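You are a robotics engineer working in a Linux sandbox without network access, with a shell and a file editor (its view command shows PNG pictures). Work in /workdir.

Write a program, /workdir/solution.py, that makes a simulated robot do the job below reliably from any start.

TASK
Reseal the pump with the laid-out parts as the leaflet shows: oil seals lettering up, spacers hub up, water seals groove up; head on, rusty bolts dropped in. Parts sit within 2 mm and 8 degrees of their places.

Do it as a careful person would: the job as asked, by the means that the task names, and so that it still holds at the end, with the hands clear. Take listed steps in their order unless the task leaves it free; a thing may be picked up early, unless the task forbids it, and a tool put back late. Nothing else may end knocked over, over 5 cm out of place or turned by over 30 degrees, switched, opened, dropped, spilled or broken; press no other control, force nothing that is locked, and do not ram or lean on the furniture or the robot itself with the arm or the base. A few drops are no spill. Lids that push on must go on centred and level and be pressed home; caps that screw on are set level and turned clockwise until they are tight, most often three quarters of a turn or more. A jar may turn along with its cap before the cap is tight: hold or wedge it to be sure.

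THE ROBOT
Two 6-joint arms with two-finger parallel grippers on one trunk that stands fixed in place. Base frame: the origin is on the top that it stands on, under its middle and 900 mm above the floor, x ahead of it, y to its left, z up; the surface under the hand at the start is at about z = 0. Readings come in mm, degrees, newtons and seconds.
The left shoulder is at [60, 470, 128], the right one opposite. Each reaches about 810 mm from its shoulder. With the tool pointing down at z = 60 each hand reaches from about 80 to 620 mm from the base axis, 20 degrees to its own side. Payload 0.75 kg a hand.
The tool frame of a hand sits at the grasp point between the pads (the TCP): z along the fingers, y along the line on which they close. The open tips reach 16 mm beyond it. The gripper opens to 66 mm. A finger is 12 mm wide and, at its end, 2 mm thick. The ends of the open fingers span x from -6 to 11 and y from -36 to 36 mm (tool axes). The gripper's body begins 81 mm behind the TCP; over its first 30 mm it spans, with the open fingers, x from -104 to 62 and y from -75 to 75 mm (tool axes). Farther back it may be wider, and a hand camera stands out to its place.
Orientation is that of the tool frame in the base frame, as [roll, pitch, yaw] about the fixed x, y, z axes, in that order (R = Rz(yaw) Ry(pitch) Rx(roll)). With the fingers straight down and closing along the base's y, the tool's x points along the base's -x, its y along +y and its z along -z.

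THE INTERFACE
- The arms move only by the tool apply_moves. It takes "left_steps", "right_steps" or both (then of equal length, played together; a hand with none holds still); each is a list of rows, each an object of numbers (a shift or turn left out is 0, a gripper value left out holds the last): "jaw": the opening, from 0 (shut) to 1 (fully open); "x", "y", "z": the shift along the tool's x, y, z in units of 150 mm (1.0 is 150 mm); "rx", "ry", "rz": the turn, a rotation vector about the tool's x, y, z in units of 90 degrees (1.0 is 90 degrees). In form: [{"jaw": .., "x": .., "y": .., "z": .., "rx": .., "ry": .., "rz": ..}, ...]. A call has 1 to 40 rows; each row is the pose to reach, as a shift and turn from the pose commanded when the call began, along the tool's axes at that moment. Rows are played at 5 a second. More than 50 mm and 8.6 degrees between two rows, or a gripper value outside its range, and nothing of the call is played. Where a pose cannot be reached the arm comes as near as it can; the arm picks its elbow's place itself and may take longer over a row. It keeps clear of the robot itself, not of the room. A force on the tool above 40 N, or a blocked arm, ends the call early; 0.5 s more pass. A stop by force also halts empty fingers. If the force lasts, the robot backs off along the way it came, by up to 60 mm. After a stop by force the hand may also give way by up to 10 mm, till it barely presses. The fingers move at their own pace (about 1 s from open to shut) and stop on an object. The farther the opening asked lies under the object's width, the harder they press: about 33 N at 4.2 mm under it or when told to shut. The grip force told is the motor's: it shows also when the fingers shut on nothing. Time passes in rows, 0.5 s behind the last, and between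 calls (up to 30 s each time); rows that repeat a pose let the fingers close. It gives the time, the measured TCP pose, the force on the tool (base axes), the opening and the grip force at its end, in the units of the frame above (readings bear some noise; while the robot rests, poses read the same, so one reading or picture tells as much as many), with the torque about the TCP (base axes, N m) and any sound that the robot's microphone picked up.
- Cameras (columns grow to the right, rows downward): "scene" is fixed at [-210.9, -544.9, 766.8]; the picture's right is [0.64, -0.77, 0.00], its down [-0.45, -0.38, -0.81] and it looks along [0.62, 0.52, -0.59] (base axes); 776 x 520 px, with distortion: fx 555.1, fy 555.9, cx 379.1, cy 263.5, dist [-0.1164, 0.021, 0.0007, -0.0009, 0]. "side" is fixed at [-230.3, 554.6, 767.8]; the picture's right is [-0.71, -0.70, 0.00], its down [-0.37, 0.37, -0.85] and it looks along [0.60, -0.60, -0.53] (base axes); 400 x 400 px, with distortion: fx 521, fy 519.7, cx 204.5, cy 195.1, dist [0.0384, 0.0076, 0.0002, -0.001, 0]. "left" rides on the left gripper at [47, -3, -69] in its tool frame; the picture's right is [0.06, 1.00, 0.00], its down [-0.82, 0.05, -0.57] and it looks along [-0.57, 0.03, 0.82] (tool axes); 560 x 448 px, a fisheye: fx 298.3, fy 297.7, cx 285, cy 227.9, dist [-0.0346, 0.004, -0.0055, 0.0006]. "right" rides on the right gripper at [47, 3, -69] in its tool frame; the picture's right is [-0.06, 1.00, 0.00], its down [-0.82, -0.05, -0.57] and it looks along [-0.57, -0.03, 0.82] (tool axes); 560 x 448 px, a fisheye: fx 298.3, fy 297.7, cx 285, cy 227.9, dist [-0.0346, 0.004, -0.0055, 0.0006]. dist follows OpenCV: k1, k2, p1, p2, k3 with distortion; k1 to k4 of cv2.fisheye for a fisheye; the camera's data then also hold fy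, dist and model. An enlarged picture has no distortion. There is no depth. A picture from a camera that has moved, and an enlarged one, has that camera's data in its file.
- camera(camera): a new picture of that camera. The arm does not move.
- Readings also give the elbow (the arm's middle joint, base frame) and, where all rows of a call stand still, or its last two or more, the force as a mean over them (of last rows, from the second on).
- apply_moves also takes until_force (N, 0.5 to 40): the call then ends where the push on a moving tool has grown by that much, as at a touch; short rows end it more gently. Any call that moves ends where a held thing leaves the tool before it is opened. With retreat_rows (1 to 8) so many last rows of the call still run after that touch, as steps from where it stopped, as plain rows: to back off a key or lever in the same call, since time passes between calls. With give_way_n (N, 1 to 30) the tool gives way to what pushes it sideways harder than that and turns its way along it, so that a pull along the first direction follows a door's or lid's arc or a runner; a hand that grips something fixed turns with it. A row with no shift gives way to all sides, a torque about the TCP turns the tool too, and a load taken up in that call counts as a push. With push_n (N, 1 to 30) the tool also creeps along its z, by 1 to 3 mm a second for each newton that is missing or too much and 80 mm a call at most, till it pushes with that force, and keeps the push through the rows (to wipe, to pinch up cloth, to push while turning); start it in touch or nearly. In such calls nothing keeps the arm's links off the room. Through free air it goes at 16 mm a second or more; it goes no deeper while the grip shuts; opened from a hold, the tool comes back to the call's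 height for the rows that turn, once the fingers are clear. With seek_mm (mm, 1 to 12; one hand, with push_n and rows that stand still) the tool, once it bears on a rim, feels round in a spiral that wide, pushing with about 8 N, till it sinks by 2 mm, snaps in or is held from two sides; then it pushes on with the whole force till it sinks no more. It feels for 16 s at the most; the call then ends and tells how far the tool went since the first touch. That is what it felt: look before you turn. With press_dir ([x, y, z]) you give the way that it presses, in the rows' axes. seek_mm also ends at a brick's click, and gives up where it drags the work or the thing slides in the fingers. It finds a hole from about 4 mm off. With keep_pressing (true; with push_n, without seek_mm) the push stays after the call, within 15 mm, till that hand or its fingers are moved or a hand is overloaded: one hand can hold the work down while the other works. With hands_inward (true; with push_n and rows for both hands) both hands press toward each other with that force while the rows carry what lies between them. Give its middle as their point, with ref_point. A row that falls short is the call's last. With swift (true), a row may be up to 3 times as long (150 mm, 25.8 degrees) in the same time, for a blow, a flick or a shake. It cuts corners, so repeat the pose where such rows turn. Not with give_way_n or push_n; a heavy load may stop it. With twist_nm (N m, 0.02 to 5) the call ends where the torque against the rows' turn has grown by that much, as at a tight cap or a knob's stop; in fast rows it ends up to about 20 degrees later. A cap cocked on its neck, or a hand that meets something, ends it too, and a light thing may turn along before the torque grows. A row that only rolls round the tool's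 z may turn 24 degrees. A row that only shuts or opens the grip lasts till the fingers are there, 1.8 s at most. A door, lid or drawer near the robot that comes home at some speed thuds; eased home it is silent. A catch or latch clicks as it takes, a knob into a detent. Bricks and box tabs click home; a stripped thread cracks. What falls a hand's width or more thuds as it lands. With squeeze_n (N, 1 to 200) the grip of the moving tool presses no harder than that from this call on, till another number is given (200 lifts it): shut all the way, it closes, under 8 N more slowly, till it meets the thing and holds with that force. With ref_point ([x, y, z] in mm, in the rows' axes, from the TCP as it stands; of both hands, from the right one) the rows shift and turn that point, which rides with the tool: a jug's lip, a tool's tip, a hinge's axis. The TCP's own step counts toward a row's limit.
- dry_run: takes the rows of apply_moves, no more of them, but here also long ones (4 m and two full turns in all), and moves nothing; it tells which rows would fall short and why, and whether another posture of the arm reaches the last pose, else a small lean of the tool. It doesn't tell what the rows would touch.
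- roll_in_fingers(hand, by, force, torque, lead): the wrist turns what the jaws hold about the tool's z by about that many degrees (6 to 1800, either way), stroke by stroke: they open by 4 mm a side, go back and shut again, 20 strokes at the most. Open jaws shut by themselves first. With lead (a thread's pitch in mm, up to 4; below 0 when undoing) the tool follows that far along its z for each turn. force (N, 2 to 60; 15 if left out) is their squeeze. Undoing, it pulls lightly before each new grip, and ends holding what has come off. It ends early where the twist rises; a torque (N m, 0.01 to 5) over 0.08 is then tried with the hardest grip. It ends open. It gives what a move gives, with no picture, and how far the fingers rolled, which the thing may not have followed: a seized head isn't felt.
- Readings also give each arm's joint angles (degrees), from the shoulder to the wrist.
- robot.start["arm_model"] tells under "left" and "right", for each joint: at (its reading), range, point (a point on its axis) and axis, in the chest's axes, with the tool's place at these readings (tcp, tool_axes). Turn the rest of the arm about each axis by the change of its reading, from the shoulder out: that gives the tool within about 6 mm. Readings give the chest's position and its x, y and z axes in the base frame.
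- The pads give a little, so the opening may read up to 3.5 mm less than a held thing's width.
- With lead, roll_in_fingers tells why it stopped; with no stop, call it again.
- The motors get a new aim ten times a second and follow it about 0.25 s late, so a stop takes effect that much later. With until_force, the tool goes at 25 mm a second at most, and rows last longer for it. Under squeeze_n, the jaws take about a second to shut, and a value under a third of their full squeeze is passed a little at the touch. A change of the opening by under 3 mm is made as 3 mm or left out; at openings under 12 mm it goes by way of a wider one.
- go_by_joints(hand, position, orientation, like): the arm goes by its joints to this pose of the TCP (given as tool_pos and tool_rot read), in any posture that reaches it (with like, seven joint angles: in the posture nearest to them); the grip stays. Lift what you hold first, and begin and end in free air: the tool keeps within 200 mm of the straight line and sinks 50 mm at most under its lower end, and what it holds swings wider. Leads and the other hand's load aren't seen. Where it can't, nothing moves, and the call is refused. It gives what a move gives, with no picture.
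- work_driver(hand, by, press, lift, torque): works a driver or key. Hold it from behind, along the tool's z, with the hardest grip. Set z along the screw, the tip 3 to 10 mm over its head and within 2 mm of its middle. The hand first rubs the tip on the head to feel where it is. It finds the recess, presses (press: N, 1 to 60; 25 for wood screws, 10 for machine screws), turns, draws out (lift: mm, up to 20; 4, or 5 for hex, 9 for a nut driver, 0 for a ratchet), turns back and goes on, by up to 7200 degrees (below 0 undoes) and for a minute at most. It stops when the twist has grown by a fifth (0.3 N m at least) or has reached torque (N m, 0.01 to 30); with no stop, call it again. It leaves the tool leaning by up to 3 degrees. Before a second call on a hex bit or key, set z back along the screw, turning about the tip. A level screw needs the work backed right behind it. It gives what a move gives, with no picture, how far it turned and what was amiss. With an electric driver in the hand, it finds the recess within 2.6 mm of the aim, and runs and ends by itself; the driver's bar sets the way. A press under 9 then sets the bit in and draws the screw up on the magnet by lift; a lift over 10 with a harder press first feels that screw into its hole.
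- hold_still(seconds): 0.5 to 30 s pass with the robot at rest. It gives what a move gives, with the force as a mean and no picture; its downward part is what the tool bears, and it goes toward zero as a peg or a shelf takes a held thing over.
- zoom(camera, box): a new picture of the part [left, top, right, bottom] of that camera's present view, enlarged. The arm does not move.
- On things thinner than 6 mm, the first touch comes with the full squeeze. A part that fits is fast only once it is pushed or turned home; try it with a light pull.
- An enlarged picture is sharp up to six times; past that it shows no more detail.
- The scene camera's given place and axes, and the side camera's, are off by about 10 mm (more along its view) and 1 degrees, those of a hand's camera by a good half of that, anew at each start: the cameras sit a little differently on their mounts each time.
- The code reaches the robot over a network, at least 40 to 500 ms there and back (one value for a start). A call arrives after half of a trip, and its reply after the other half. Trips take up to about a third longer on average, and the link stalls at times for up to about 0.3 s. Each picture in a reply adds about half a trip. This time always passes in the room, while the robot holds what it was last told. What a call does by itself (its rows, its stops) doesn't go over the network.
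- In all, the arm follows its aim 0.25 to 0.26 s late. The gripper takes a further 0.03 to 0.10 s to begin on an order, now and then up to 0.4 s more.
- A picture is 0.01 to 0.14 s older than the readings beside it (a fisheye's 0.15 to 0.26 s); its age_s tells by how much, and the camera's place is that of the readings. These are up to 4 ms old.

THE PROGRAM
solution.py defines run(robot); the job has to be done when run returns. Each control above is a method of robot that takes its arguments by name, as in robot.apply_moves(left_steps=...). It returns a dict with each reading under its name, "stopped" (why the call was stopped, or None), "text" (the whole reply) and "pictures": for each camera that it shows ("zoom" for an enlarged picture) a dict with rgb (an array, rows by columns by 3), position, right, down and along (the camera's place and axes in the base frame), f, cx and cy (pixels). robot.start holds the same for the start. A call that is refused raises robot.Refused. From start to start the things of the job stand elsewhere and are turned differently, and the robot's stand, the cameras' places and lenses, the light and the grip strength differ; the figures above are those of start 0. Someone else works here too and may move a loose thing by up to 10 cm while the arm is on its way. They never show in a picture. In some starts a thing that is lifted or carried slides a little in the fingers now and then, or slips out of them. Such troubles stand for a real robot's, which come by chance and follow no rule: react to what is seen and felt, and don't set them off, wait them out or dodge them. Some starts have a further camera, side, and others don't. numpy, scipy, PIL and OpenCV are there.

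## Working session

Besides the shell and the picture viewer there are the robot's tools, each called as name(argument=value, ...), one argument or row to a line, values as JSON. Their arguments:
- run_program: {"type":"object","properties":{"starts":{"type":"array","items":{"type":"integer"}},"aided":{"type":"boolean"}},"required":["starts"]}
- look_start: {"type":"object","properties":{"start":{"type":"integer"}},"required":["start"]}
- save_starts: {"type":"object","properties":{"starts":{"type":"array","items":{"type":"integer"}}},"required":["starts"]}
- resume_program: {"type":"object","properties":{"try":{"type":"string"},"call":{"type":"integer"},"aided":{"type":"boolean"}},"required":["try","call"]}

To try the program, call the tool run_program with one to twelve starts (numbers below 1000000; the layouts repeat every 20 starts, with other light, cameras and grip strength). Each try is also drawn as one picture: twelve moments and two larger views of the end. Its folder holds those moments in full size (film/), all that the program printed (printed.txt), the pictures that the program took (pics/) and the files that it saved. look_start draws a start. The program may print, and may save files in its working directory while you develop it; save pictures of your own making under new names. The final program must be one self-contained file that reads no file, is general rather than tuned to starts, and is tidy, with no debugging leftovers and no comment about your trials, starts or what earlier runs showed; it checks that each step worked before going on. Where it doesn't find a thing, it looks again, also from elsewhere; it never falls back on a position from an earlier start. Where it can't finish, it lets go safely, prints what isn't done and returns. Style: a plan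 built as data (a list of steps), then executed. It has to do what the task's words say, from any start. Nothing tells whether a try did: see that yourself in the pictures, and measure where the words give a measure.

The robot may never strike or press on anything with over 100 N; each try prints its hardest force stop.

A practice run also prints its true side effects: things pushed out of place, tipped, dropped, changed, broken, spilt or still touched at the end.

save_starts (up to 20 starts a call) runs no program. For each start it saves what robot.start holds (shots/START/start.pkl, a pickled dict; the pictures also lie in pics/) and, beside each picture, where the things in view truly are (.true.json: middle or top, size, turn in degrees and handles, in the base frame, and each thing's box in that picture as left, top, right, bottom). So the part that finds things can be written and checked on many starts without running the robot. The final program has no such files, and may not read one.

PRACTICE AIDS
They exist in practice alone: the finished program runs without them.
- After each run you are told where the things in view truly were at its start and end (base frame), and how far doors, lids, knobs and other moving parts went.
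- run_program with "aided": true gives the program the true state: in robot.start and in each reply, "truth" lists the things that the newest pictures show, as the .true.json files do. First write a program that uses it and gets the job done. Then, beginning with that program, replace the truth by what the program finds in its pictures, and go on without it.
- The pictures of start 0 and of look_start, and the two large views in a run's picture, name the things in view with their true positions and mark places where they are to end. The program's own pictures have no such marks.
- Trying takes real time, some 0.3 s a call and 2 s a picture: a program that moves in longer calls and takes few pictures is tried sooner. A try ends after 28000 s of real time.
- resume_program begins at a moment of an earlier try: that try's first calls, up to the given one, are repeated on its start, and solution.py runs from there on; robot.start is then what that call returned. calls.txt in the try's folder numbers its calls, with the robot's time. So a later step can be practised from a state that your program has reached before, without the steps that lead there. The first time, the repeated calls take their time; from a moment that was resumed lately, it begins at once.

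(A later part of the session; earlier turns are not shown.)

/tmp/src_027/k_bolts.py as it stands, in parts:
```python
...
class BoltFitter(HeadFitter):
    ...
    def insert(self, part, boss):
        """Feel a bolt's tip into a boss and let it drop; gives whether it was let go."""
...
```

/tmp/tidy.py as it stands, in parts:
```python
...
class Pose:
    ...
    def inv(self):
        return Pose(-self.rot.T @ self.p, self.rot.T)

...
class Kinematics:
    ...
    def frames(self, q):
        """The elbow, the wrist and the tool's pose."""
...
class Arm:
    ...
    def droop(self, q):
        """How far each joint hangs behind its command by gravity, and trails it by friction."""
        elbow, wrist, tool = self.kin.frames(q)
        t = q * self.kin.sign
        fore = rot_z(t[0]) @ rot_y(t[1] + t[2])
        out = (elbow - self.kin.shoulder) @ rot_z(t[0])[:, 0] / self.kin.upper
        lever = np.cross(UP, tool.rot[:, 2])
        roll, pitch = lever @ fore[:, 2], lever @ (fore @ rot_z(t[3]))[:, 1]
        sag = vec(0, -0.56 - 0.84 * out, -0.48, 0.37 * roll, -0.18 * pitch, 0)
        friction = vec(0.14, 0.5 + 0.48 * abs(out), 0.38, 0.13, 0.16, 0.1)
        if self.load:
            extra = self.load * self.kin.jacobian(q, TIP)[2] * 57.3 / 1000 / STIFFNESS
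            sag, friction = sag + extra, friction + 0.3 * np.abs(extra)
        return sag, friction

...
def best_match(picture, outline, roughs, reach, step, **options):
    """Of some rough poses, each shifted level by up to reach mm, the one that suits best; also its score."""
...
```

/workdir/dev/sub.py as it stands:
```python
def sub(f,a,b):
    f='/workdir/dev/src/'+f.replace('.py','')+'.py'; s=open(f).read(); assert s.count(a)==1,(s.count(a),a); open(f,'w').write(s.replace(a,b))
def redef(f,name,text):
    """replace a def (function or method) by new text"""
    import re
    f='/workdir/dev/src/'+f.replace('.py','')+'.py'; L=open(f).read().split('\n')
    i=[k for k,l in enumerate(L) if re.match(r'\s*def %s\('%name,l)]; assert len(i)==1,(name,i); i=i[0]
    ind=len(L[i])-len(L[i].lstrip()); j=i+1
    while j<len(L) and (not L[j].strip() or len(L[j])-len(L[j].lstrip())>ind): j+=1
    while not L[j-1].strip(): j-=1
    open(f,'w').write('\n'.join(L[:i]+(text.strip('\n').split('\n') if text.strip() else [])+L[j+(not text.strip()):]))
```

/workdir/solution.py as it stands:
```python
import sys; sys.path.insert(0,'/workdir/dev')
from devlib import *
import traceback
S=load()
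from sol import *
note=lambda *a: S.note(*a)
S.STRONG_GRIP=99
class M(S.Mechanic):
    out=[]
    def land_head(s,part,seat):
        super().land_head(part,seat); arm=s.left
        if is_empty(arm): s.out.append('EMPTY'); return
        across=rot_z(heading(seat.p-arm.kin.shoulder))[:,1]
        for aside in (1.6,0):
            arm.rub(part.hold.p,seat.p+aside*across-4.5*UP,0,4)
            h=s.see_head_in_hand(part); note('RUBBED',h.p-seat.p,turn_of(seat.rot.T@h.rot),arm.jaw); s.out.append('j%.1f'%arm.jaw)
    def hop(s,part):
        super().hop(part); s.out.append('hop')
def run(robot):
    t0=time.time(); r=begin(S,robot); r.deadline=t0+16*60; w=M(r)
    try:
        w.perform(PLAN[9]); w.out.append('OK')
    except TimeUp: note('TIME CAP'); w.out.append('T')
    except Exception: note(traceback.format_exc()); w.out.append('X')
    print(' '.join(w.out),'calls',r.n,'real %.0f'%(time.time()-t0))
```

```bash
cd /workdir; cat dev/src/b_edges.py; sed -n 1388p /tmp/tidy.py
```

```text
# ---------------------------------------------------------------- fitting outlines to pictures

class Outline:
    """Points of a thing's edges, with tangents, outward directions and expected contrast.

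    contrast is 1 where the inside is darker, -1 where it is lighter, 0 where either may be.
    """

    def __init__(self, points, tangents, outward, visible=True, contrast=0, group=0):
        count = len(points)
        self.points = np.asarray(points, float)
        self.tangents = np.broadcast_to(tangents, (count, 3))
        self.outward = np.broadcast_to(outward, (count, 3))
        self.visible = np.broadcast_to(visible, count).copy()
        self.contrast = np.broadcast_to(contrast, count)
        self.group = np.broadcast_to(group, count)

    @staticmethod
    def join(parts, pose=None):
        whole = Outline(*(np.concatenate([getattr(p, name) for p in parts]) for name in (
            "points", "tangents", "outward", "visible", "contrast", "group")))
        if pose is not None:
            whole.points = pose(whole.points)
            whole.tangents, whole.outward = whole.tangents @ pose.rot.T, whole.outward @ pose.rot.T
        return whole

    def in_picture(self, picture):
        """Pixels of the points and the outward normals there."""
        uv = picture.project(self.points)
        along = unit(picture.project(self.points + 0.1 * self.tangents) - uv)
        normal = along[:, ::-1] * [1, -1]
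        out = picture.project(self.points + 0.1 * self.outward) - uv
        return uv, normal * np.where(np.sum(normal * out, 1) < 0, -1, 1)[:, None]


def spokes(count):
    angle = np.arange(count) * 2 * math.pi / count
    return np.c_[np.cos(angle), np.sin(angle), np.zeros(count)]


def circle(centre, radius, count, hole=False, **options):
    """A level circle; for a hole, its outside is toward the centre."""
    out = spokes(count)
    return Outline(centre + radius * out, out[:, [1, 0, 2]] * [-1, 1, 0], -out if hole else out, **options)


def segment(a, b, outward, count, **options):
    a, b = np.asarray(a, float), np.asarray(b, float)
    return Outline(a + ((np.arange(count) + 0.5) / count)[:, None] * (b - a), unit(b - a), outward, **options)


def at_level(points, eye, z):
    """Where the lines of sight to these points cross a level."""
    return eye + (points - eye) * ((z - eye[2]) / (points[..., 2] - eye[2]))[..., None]


def edge_channels(picture):
    """Brightness on a scale that evens out shade, and yellowness."""
    if not hasattr(picture, "channels"):
        rgb = cv2.GaussianBlur(picture.rgb.astype(np.float32), (0, 0), 0.8)
        green, blue = rgb[..., 1], rgb[..., 2]
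        picture.channels = np.dstack([rgb.mean(2), (green - blue) / (green + blue + 25)])
    return picture.channels


def edge_profiles(picture, outline, reach, yellow):
    """How well an edge fits at each whole offset along each point's normal."""
    uv, normal = outline.in_picture(picture)
    offsets = np.arange(-reach - 3, reach + 4)
    tangent = normal[:, ::-1] * [1, -1]
    grid = uv[:, None] + offsets[:, None] * normal[:, None]
    values = np.mean([picture.sample(edge_channels(picture), grid + k * tangent[:, None])
                      for k in (-3, -1.5, 0, 1.5, 3)], 0)
    slope = values[:, 3:-1] - values[:, 1:-3] + 0.5 * (values[:, 4:] - values[:, :-4])
    level = ndimage.maximum_filter1d(values[..., 0], 15, axis=1)[:, 2:-2] + 12
    light = slope[..., 0] / level
    contrast = outline.contrast[:, None]
    strength = np.where(contrast == 0, np.abs(light), light * contrast)
    if yellow:
        strength = np.hypot(np.maximum(strength, 0), yellow * slope[..., 1])
    return uv, normal, strength, outline.visible & picture.shows(uv, 5)


def edge_points(picture, outline, reach, yellow, least):
    """The picture's edges nearest to an outline: pixels, normals and weights."""
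    uv, normal, strength, usable = edge_profiles(picture, outline, reach, yellow)
    inner = strength[:, 1:-1]
    peak = (inner >= strength[:, :-2]) & (inner > strength[:, 2:]) & (inner > least)
    offsets = np.arange(-reach, reach + 1)
    merit = peak * np.sqrt(np.abs(inner)) * np.exp(-0.5 * (offsets / (0.7 * reach)) ** 2)
    rows, best = np.arange(len(uv)), merit.argmax(1)
    a, b, c = (strength[rows, best + k] for k in range(3))
    offset = offsets[best] + np.clip(0.5 * (a - c) / np.minimum(a - 2 * b + c, -1e-9), -0.5, 0.5)
    weight = usable * peak[rows, best] * np.minimum(1, np.abs(b) / (3 * least))
    return uv + offset[:, None] * normal, normal, weight, usable


class Fit:
    """The pose near a rough one that lays an outline on the pictures' edges, and the share found there.

    spread tells how far three shifts and three turns, along the given axes, may be off.
    """

    def __init__(self, pictures, outline, rough, spread, axes=np.eye(3), reaches=(14, 8, 5, 3), yellow=0.0,
                 least=0.05):
        def placed(values):
            return Pose(rough.p + axes @ values[:3], turn(axes @ values[3:]) @ rough.rot)

        def misses(values):
            move = placed(values) @ placed(origin).inv()
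            uv = np.concatenate([p.project(move(o.points)) for p, o in zip(pictures, outlines)])
            return np.sum((uv - target) * normal, 1)

        x, spread = np.zeros(6), np.array(spread, float)
        for reach in reaches:
            origin = x
            outlines = [outline(placed(x), p) for p in pictures]
            found = [edge_points(p, o, reach, yellow, least) for p, o in zip(pictures, outlines)]
            target, normal, weight, usable = (np.concatenate(v) for v in zip(*found))
            base = misses(x)
            slopes = np.array([(misses(x + 0.01 * d) - base) * 100 for d in np.eye(6)]).T
            for scale in np.geomspace(reach / 2, max(0.6, reach / 6), 6):
                miss = base + slopes @ (x - origin)
                w = weight / (1 + (miss / scale) ** 2) ** 2 / 4
                information = slopes.T @ (w[:, None] * slopes) + np.diag(spread ** -2)
                x = x - np.linalg.solve(information, slopes.T @ (w * miss) + x / spread ** 2)
        self.pose = placed(x)
        self.hit, self.usable = weight * (np.abs(base + slopes @ (x - origin)) < 2), usable
        self.group = np.concatenate([o.group for o in outlines])
        self.deviation = np.sqrt(np.diag(np.linalg.inv(information)))
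        self.share = self.hit.sum() / max(usable.sum(), 10)

    def share_of(self, group):
        mine = self.group == group
        return self.hit[mine].sum() / max(self.usable[mine].sum(), 3)

    def evidence(self, group):
        """Points of a group that were found, less those that should show and don't."""
        mine = self.group == group
        return 2 * self.hit[mine].sum() - self.usable[mine].sum()


def gradients(picture, step):
    """Shade-free brightness and yellowness gradients of the picture shrunk by a whole factor."""
    cache = picture.__dict__.setdefault("gradients", {})
    if step not in cache:
        small = cv2.GaussianBlur(edge_channels(picture), (0, 0), 0.6 * step)[::step, ::step].copy()
        small[..., 0] = np.log(small[..., 0] + 12)
        cache[step] = [cv2.Sobel(small, cv2.CV_32F, 1 - k, k) / 4 for k in (0, 1)]
    return cache[step]


def shift_scores(picture, outline, reach, step, yellow=0.0, cap=0.15):
    """How well an outline fits when shifted over a square of pixels; also the shifts."""
    uv, normal = outline.in_picture(picture)
    count = math.ceil(reach / step)
    border = 2 * count + 1
    gx, gy = (np.pad(g, ((border, border), (border, border), (0, 0))) for g in gradients(picture, step))
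    total = np.zeros((2 * count + 1, 2 * count + 1), np.float32)
    used = np.flatnonzero(outline.visible & picture.shows(uv, -reach))
    for k in used:
        u, v = np.round(uv[k] / step).astype(int) + border
        window = np.s_[v - count:v + count + 1, u - count:u + count + 1]
        (nx, ny), contrast = normal[k], outline.contrast[k]
        across = nx * gx[window] + ny * gy[window]
        along = np.abs(nx * gy[window] - ny * gx[window])
        value = (across[..., 0] * contrast if contrast else np.abs(across[..., 0])) - along[..., 0]
        if yellow:
            value = value + yellow * (np.abs(across[..., 1]) - along[..., 1])
        total += np.clip(value / cap, -0.5, 1)
    return total / max(len(used), 10), np.arange(-count, count + 1) * step


def best_match(picture, outline, roughs, reach, step, **options):
    """Of some rough poses, each shifted level by up to reach mm, the one that suits best; also its score."""
    matches = []
    for rough in roughs:
        scale = picture.focal[0] / norm(rough.p - picture.camera.p)
        scores, shifts = shift_scores(picture, outline(rough, picture), reach * scale, step, **options)
        row, column = np.unravel_index(scores.argmax(), scores.shape)
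        moved = picture.on_level(picture.project(rough.p) + [shifts[column], shifts[row]], rough.p[2])
        matches.append((Pose(moved, rough.rot), float(scores.max())))
    return max(matches, key=lambda match: match[1])
    starts = [best_match(picture, outline, roughs, reach, 2, yellow=yellow)[0] for roughs, reach in ((level, 0.6), (askew, 2.5))]
```

```bash
cd /workdir; cat dev/src/d_map.py; awk '/STEP water seal on plunger 1/{f=1} f' runs/036_start64/out.txt | cut -c1-175 | head -70
```

```text
# ---------------------------------------------------------------- the map of the bench

def peaks(score, least, apart):
    """Indices of the local maxima of a score, the best first."""
    tops = np.argwhere((score == ndimage.maximum_filter(score, 5)) & (score > least))
    kept = []
    for top in tops[np.argsort(-score[tuple(tops.T)])][:400]:
        if all(norm(top - other) > apart for other in kept):
            kept.append(top)
    return kept


def shifted_image(image, offset):
    """The image's values at each pixel plus an offset (row, column)."""
    move = np.float32([[1, 0, -offset[1]], [0, 1, -offset[0]]])
    return cv2.warpAffine(image, move, image.shape[::-1], borderMode=cv2.BORDER_REPLICATE)


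def round_about(image, radius, rank):
    """Of 16 values on a circle round each pixel, the one of this rank."""
    values = np.array([shifted_image(image, radius * spoke) for spoke in spokes(16)])
    return np.partition(values, rank, axis=0)[rank]


def box_kernel(half_length, half_width, yaw, reach):
    x, y = np.mgrid[-reach:reach + 1, -reach:reach + 1]
    along, across = (np.dstack([x, y]) @ rot_z(yaw)[:2, :2]).transpose(2, 0, 1)
    return np.float32(np.clip(half_length + 0.5 - np.abs(along), 0, 1) * np.clip(half_width + 0.5 - np.abs(across), 0, 1))


class Map:
    """The bench top from above, a pixel a millimetre, as the median of hand-camera pictures."""

    LOW, HIGH = vec(70, -400), vec(680, 480)

    def __init__(self, pictures, z=3.0, low=LOW, high=HIGH):
        self.low = np.floor(low)
        x, y = np.mgrid[self.low[0]:high[0], self.low[1]:high[1]]
        grid = np.dstack([x, y, np.full_like(x, z)])
        layers = np.full((len(pictures),) + x.shape + (3,), np.inf, np.float16)
        self.views = np.zeros(x.shape, int)
        for layer, picture in zip(layers, pictures):
            uv, sight = picture.project(grid), grid - picture.camera.p
            seen = (picture.shows(uv) & (unit(sight)[..., 2] < -0.6)
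                    & (picture.sample(picture.arm.open_view, uv) > 0))
            if seen.sum() > 500:
                values = np.log(picture.sample(picture.rgb, uv)[seen] + 8.0)
                layer[seen] = values - np.median(values, 0)
                self.views += seen
        layers.sort(0)
        middle = [np.take_along_axis(layers, k[None, ..., None], 0)[0].astype(np.float32)
                  for k in (np.maximum(self.views - 1, 0) // 2, self.views // 2)]
        self.colour = np.nan_to_num(np.mean(middle, 0), posinf=0)
        self.dark = -self.colour.mean(2)
        self.yellow = cv2.GaussianBlur(self.colour[..., 1] - self.colour[..., 2], (0, 0), 1)

    def place(self, index):
        return np.r_[self.low + index, 0]

    def rings(self, image, wall, outside, least):
        score = round_about(image, wall, 3) - round_about(image, outside, 9)
        return [(self.place(i), score[tuple(i)]) for i in peaks(score, least, 14)]

    def seals(self):
        """Places and scores of what may be seals, the likeliest first."""
        return self.rings(cv2.GaussianBlur(self.dark, (0, 0), 0.8), 8.2, 13.5, 0.3)

    def spacers(self):
        return self.rings(self.yellow, 10.0, 17.0, 0.08)

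    def bolts(self):
        """Middles, scores and headings of short, dark, rusty bars."""
        dark = cv2.GaussianBlur(self.dark, (0, 0), 1.0)
        rust = cv2.GaussianBlur(self.colour[..., 0] - self.colour[..., 2], (0, 0), 1.0)
        best, way = np.zeros_like(dark), np.zeros_like(dark)
        for yaw in range(0, 180, 6):
            along, across = rot_z(yaw).T[:2]
            ridge = dark - np.maximum(shifted_image(dark, 8 * across), shifted_image(dark, -8 * across))
            line = np.sort([shifted_image(ridge, s * along) for s in np.linspace(-16, 16, 9)], 0)[:6].mean(0)
            beyond = np.maximum(*(np.minimum(shifted_image(ridge, 25 * s), shifted_image(ridge, 31 * s))
                                  for s in (along, -along)))
            red = np.mean([shifted_image(rust, s * along) for s in np.linspace(-16, 16, 9)], 0)
            score = (line - 0.7 * np.maximum(beyond, 0)) * np.clip(red / 0.12, 0, 1)
            way[score > best] = yaw
            best = np.maximum(best, score)
        return [(self.place(i), best[tuple(i)], self.thick_end(i, way[tuple(i)])) for i in peaks(best, 0.25, 18)]

    def thick_end(self, index, yaw):
        """Of a heading and its opposite, the one toward which a bar ends thicker."""
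        def thickness(way):
            flanks = [index + rot_z(way)[:2, :2] @ spot for spot in product(range(12, 22), (-5, -4, 4, 5))]
            return ndimage.map_coordinates(self.dark, np.transpose(flanks), order=1).sum()

        return max(yaw, yaw + 180, key=thickness)

    def rectangle(self, image, length, width, yaws):
        """Middle, heading and score of the rectangle that stands out most from what is round it."""
        small, best = cv2.resize(image, None, fx=0.5, fy=0.5, interpolation=cv2.INTER_AREA), (None, 0, 0)
        reach = int(math.hypot(length, width) / 4) + 8
        for yaw in yaws:
            inner, outer = (box_kernel(length / 4 + k, width / 4 + k, yaw, reach) for k in (0, 5))
            score = cv2.filter2D(small, -1, inner / inner.sum() - (outer - inner) / (outer - inner).sum(),
                                 borderType=cv2.BORDER_CONSTANT)
            top = np.unravel_index(score.argmax(), score.shape)
            if score[top] > best[2]:
                best = (self.place(2 * np.array(top) + 0.5), yaw, float(score[top]))
        return best

    def head(self):
        return self.rectangle(np.clip(self.yellow, 0, 0.3) / 0.3, 58, 132, range(-90, 90, 3))

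    def pump(self):
        return self.rectangle(np.clip(self.dark - 0.25, 0, 0.4) / 0.4, 130, 190, range(-30, 31, 3))

    def taken(self):
        """Where something other than the bare top shows; stains have no sharp edges."""
        smooth, window = cv2.GaussianBlur(self.colour, (0, 0), 1.0), np.ones((5, 5))
        edges = (cv2.dilate(smooth, window) - cv2.erode(smooth, window)).max(2) > 0.3
        edges &= ndimage.minimum_filter(self.views, 9) > 0
        odd = (np.ptp(smooth, axis=2) > 0.25) | (self.dark > 0.8) | (self.dark < -0.38)
        solid = ndimage.binary_propagation(edges, mask=edges | odd) | (self.views == 0)
        solid = ndimage.binary_fill_holes(ndimage.binary_closing(solid, iterations=2, border_value=1))
        return ndimage.binary_opening(ndimage.binary_erosion(solid, border_value=1), border_value=1)
[239] === STEP water seal on plunger 1 t 544 real 880 cpu 42
[241] pushed in 0 [-0.54  0.07  0.95] [-3.80 2.80 13.30]
[244] relocate water seal [339.58 130.87  -2.67] [-0.48  1.01 -0.47] 0.38 0.97 False
[249] down [0.45 0.38 0.61] left 20 -5 0
[249] relaxed
[253] hold water seal [ 4.26  0.51 17.16] [-0.71  0.01 -0.38] 0.85 0.77 jaw 18.50
[255] hold water seal [ 4.37  0.51 17.06] [ 0.12 -0.   -0.1 ] 0.37 0.77 jaw 18.50
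[255] plunger 0 [  0.09 -30.66  13.74] 1.00
[260] laid [0.49 0.41 0.52] 18.30
[264] RESULT water seal 0 [ 0.51 -0.1   0.28] tilt 4.86 11 0.85
[267] rub [ 0.27 -0.37  4.49] 15.40
[268] rubbed [-0.76 -0.79  5.01]
[271] RESULT water seal 0 [ 0.17 -0.26 -0.78] tilt 0.62 60 0.83
[271] === STEP water seal on plunger 2 t 610 real 990 cpu 44
[273] pushed in 1 [-1.24  0.9   0.71] [-9.60 6.10 13.50]
[276] relocate water seal [262.59 -82.47  -0.05] [ 0.05 -0.68  0.55] 0.59 0.88 False
[278] down [ 1.24 -0.9  -1.15] left -120 -25 0
[278] relaxed
[286] hold water seal [ 3.83  0.7  17.9 ] [-4.54  0.2   0.56] 5.36 0.53 jaw 20.20
[288] put down [175.1  -47.16  -2.29] [ 2.89 -0.82 -4.31]
[292] relocate water seal [173.54 -49.14  -0.5 ] [-1.55 -1.98  1.79] 5.68 0.90 False
[297] down [-0.06 -1.17  1.52] left -170 0 0
[304] hold water seal [ 4.16  0.61 16.9 ] [ 0.74  0.11 -0.67] 1.00 0.74 jaw 20.50
[306] hold water seal [ 4.19  0.57 16.9 ] [ 0.03 -0.03  0.  ] 0.36 0.67 jaw 20.50
[306] plunger 1 [-0.14 -0.52 13.96] 0.89
[307] STOPPED stopped in row 8 (left hand): the held thing left the tool; the commanded pose is now the measured one
[313] laid [ 1.07 -0.46  0.85] 18.70
[320] laid [0.32 0.4  0.69] 18.50
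[324] RESULT water seal 1 [ 1.38 -0.31  0.35] tilt 9.19 -26 0.84
[333] hold water seal [ 5.13  0.41 14.11] [ 1.04 -0.09 -0.07] 1.59 0.77 jaw 19.60
[335] hold water seal [ 4.75  0.36 14.7 ] [-0.38 -0.05  0.59] 0.56 0.63 jaw 19.60
[335] plunger 1 [-0.   -0.76 13.96] 0.90
[342] laid [ 0.75 -0.63  2.79] 19.80
[345] laid [-0.44  0.35  1.85] 19.80
[349] RESULT water seal 1 [ 0.45  0.04 -0.63] tilt 0.44 66 0.85
[349] === STEP water seal on plunger 3 t 748 real 1237 cpu 47
[351] pushed in 2 [-0.7   0.42  0.33] [-11.80 6.50 16.20]
[355] relocate water seal [ 230.7  -158.69   -1.7 ] [ 0.47  0.22 -0.33] 0.17 0.98 False
[357] down [1.52 1.81 0.26] right 20 0 0
[357] relaxed
[361] hold water seal [ 7.87  0.62 18.8 ] [2.98 0.12 2.05] 12.49 0.17 jaw 19.80
[361] not held water seal 19.80
[366] relocate water seal [ 230.06 -157.     -1.91] [-0.64  1.69 -0.21] 0.16 0.99 False
[369] down [0.43 0.97 0.42] right 20 0 0
[369] relaxed
[373] hold water seal [ 3.89  0.22 16.86] [-0.42 -0.28 -0.32] 0.47 0.86 jaw 19.80
[375] put down [176.63 -51.12  -2.29] [ 1.37  3.1  -0.18]
[380] relocate water seal [176.36 -52.65  -1.23] [-0.27 -1.53  1.06] 0.15 0.97 False
[383] down [-0.76 -0.06  0.64] left -160 0 0
[386] STOPPED stopped in row 2 (left hand): the held thing left the tool; the commanded pose is now the measured one
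[390] hold water seal [ 3.63  0.45 16.76] [ 0.01 -0.05 -0.36] 0.21 0.79 jaw 19.40
[392] hold water seal [ 1.16  0.34 19.19] [-2.47 -0.11  2.44] 11.47 0.34 jaw 18.90
[394] put down [270.77 206.85  -2.29] [ 3.15 -2.78  0.86]
[398] relocate water seal [275.99 212.93  -2.29] [ 5.21  6.08 -0.  ] 0.00 0.00 False
[398] LOST the water seal is not where it lay
[440] spacers []
[442] inspect None [329.   -33.    -2.29] [329.66 -31.28  -1.64] 11.71 0.60
[444] inspect None [622.   347.    -2.29] [626.35 349.55  -2.23] 0.02 0.07
[446] inspect None [622.   235.    -2.29] [621.99 241.7    1.93] 0.07 0.30
[446] stock [[water seal [387.52 228.91  94.45]] [water seal [387.8  259.11  94.82]] [oil seal [387.44 258.83  81.8 ]] [oil seal [387.59 288.62  81.64]] [oil seal [387.47 228.
[446] LOST no water seal was found
[488] spacers []
[490] inspect None [330.   -33.    -2.29] [329.89 -31.51  -2.51] 9.70 0.60
[492] inspect None [316.   -34.    -2.29] [315.12 -31.32   0.3 ] 0.45 0.72
[494] inspect None [622.   346.    -2.29] [623.81 339.46  -2.78] 0.03 0.06
[496] inspect None [504.   433.    -2.29] [504.1  436.42  -1.58] 0.08 0.26
[496] stock [[water seal [387.52 228.91  94.45]] [water seal [387.8  259.11  94.82]] [oil seal [387.44 258.83  81.8 ]] [oil seal [387.59 288.62  81.64]] [oil seal [387.47 228.
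[496] LOST no water seal was found
[538] spacers []
[540] inspect None [330.   -32.    -2.29] [330.32 -31.76  -2.9 ] 9.49 0.63
```

```bash
cd /workdir; python - <<'E'
import sys; sys.path.insert(0,'dev')
from sub import *
sub('b_edges','''        self.deviation = np.sqrt(np.diag(np.linalg.inv(information)))
''','')
sub('a_core','''        elbow, wrist, tool = self.kin.frames(q)
        t = q''','''        elbow, _, tool = self.kin.frames(q)
        t = q''')
sub('e_see','''    starts = [best_match(picture, outline, roughs, reach, 2, yellow=yellow)[0] for roughs, reach in ((level, 0.6), (askew, 2.5))]''','''    starts = [best_match(picture, outline, roughs, reach, 2, yellow=yellow)[0]
              for roughs, reach in ((level, 0.6), (askew, 2.5))]''')
E
python dev/build.py tidy x /tmp/tidy.py; python dev/lint.py /tmp/tidy.py; python dev/build.py log 64; python -c "
import sys; sys.path.insert(0,'.')
import solution; print('ok')"; df -h /workdir | tail -1; du -sh runs
```

```text
2636 lines
unused const WAIST
unused const _
unused local boss_outline 981 {'picture'}
unused local pump_outline 1007 {'picture'}

2721 lines
ok
/dev/vda        252G   18G   64G  22% /
16G	runs
```

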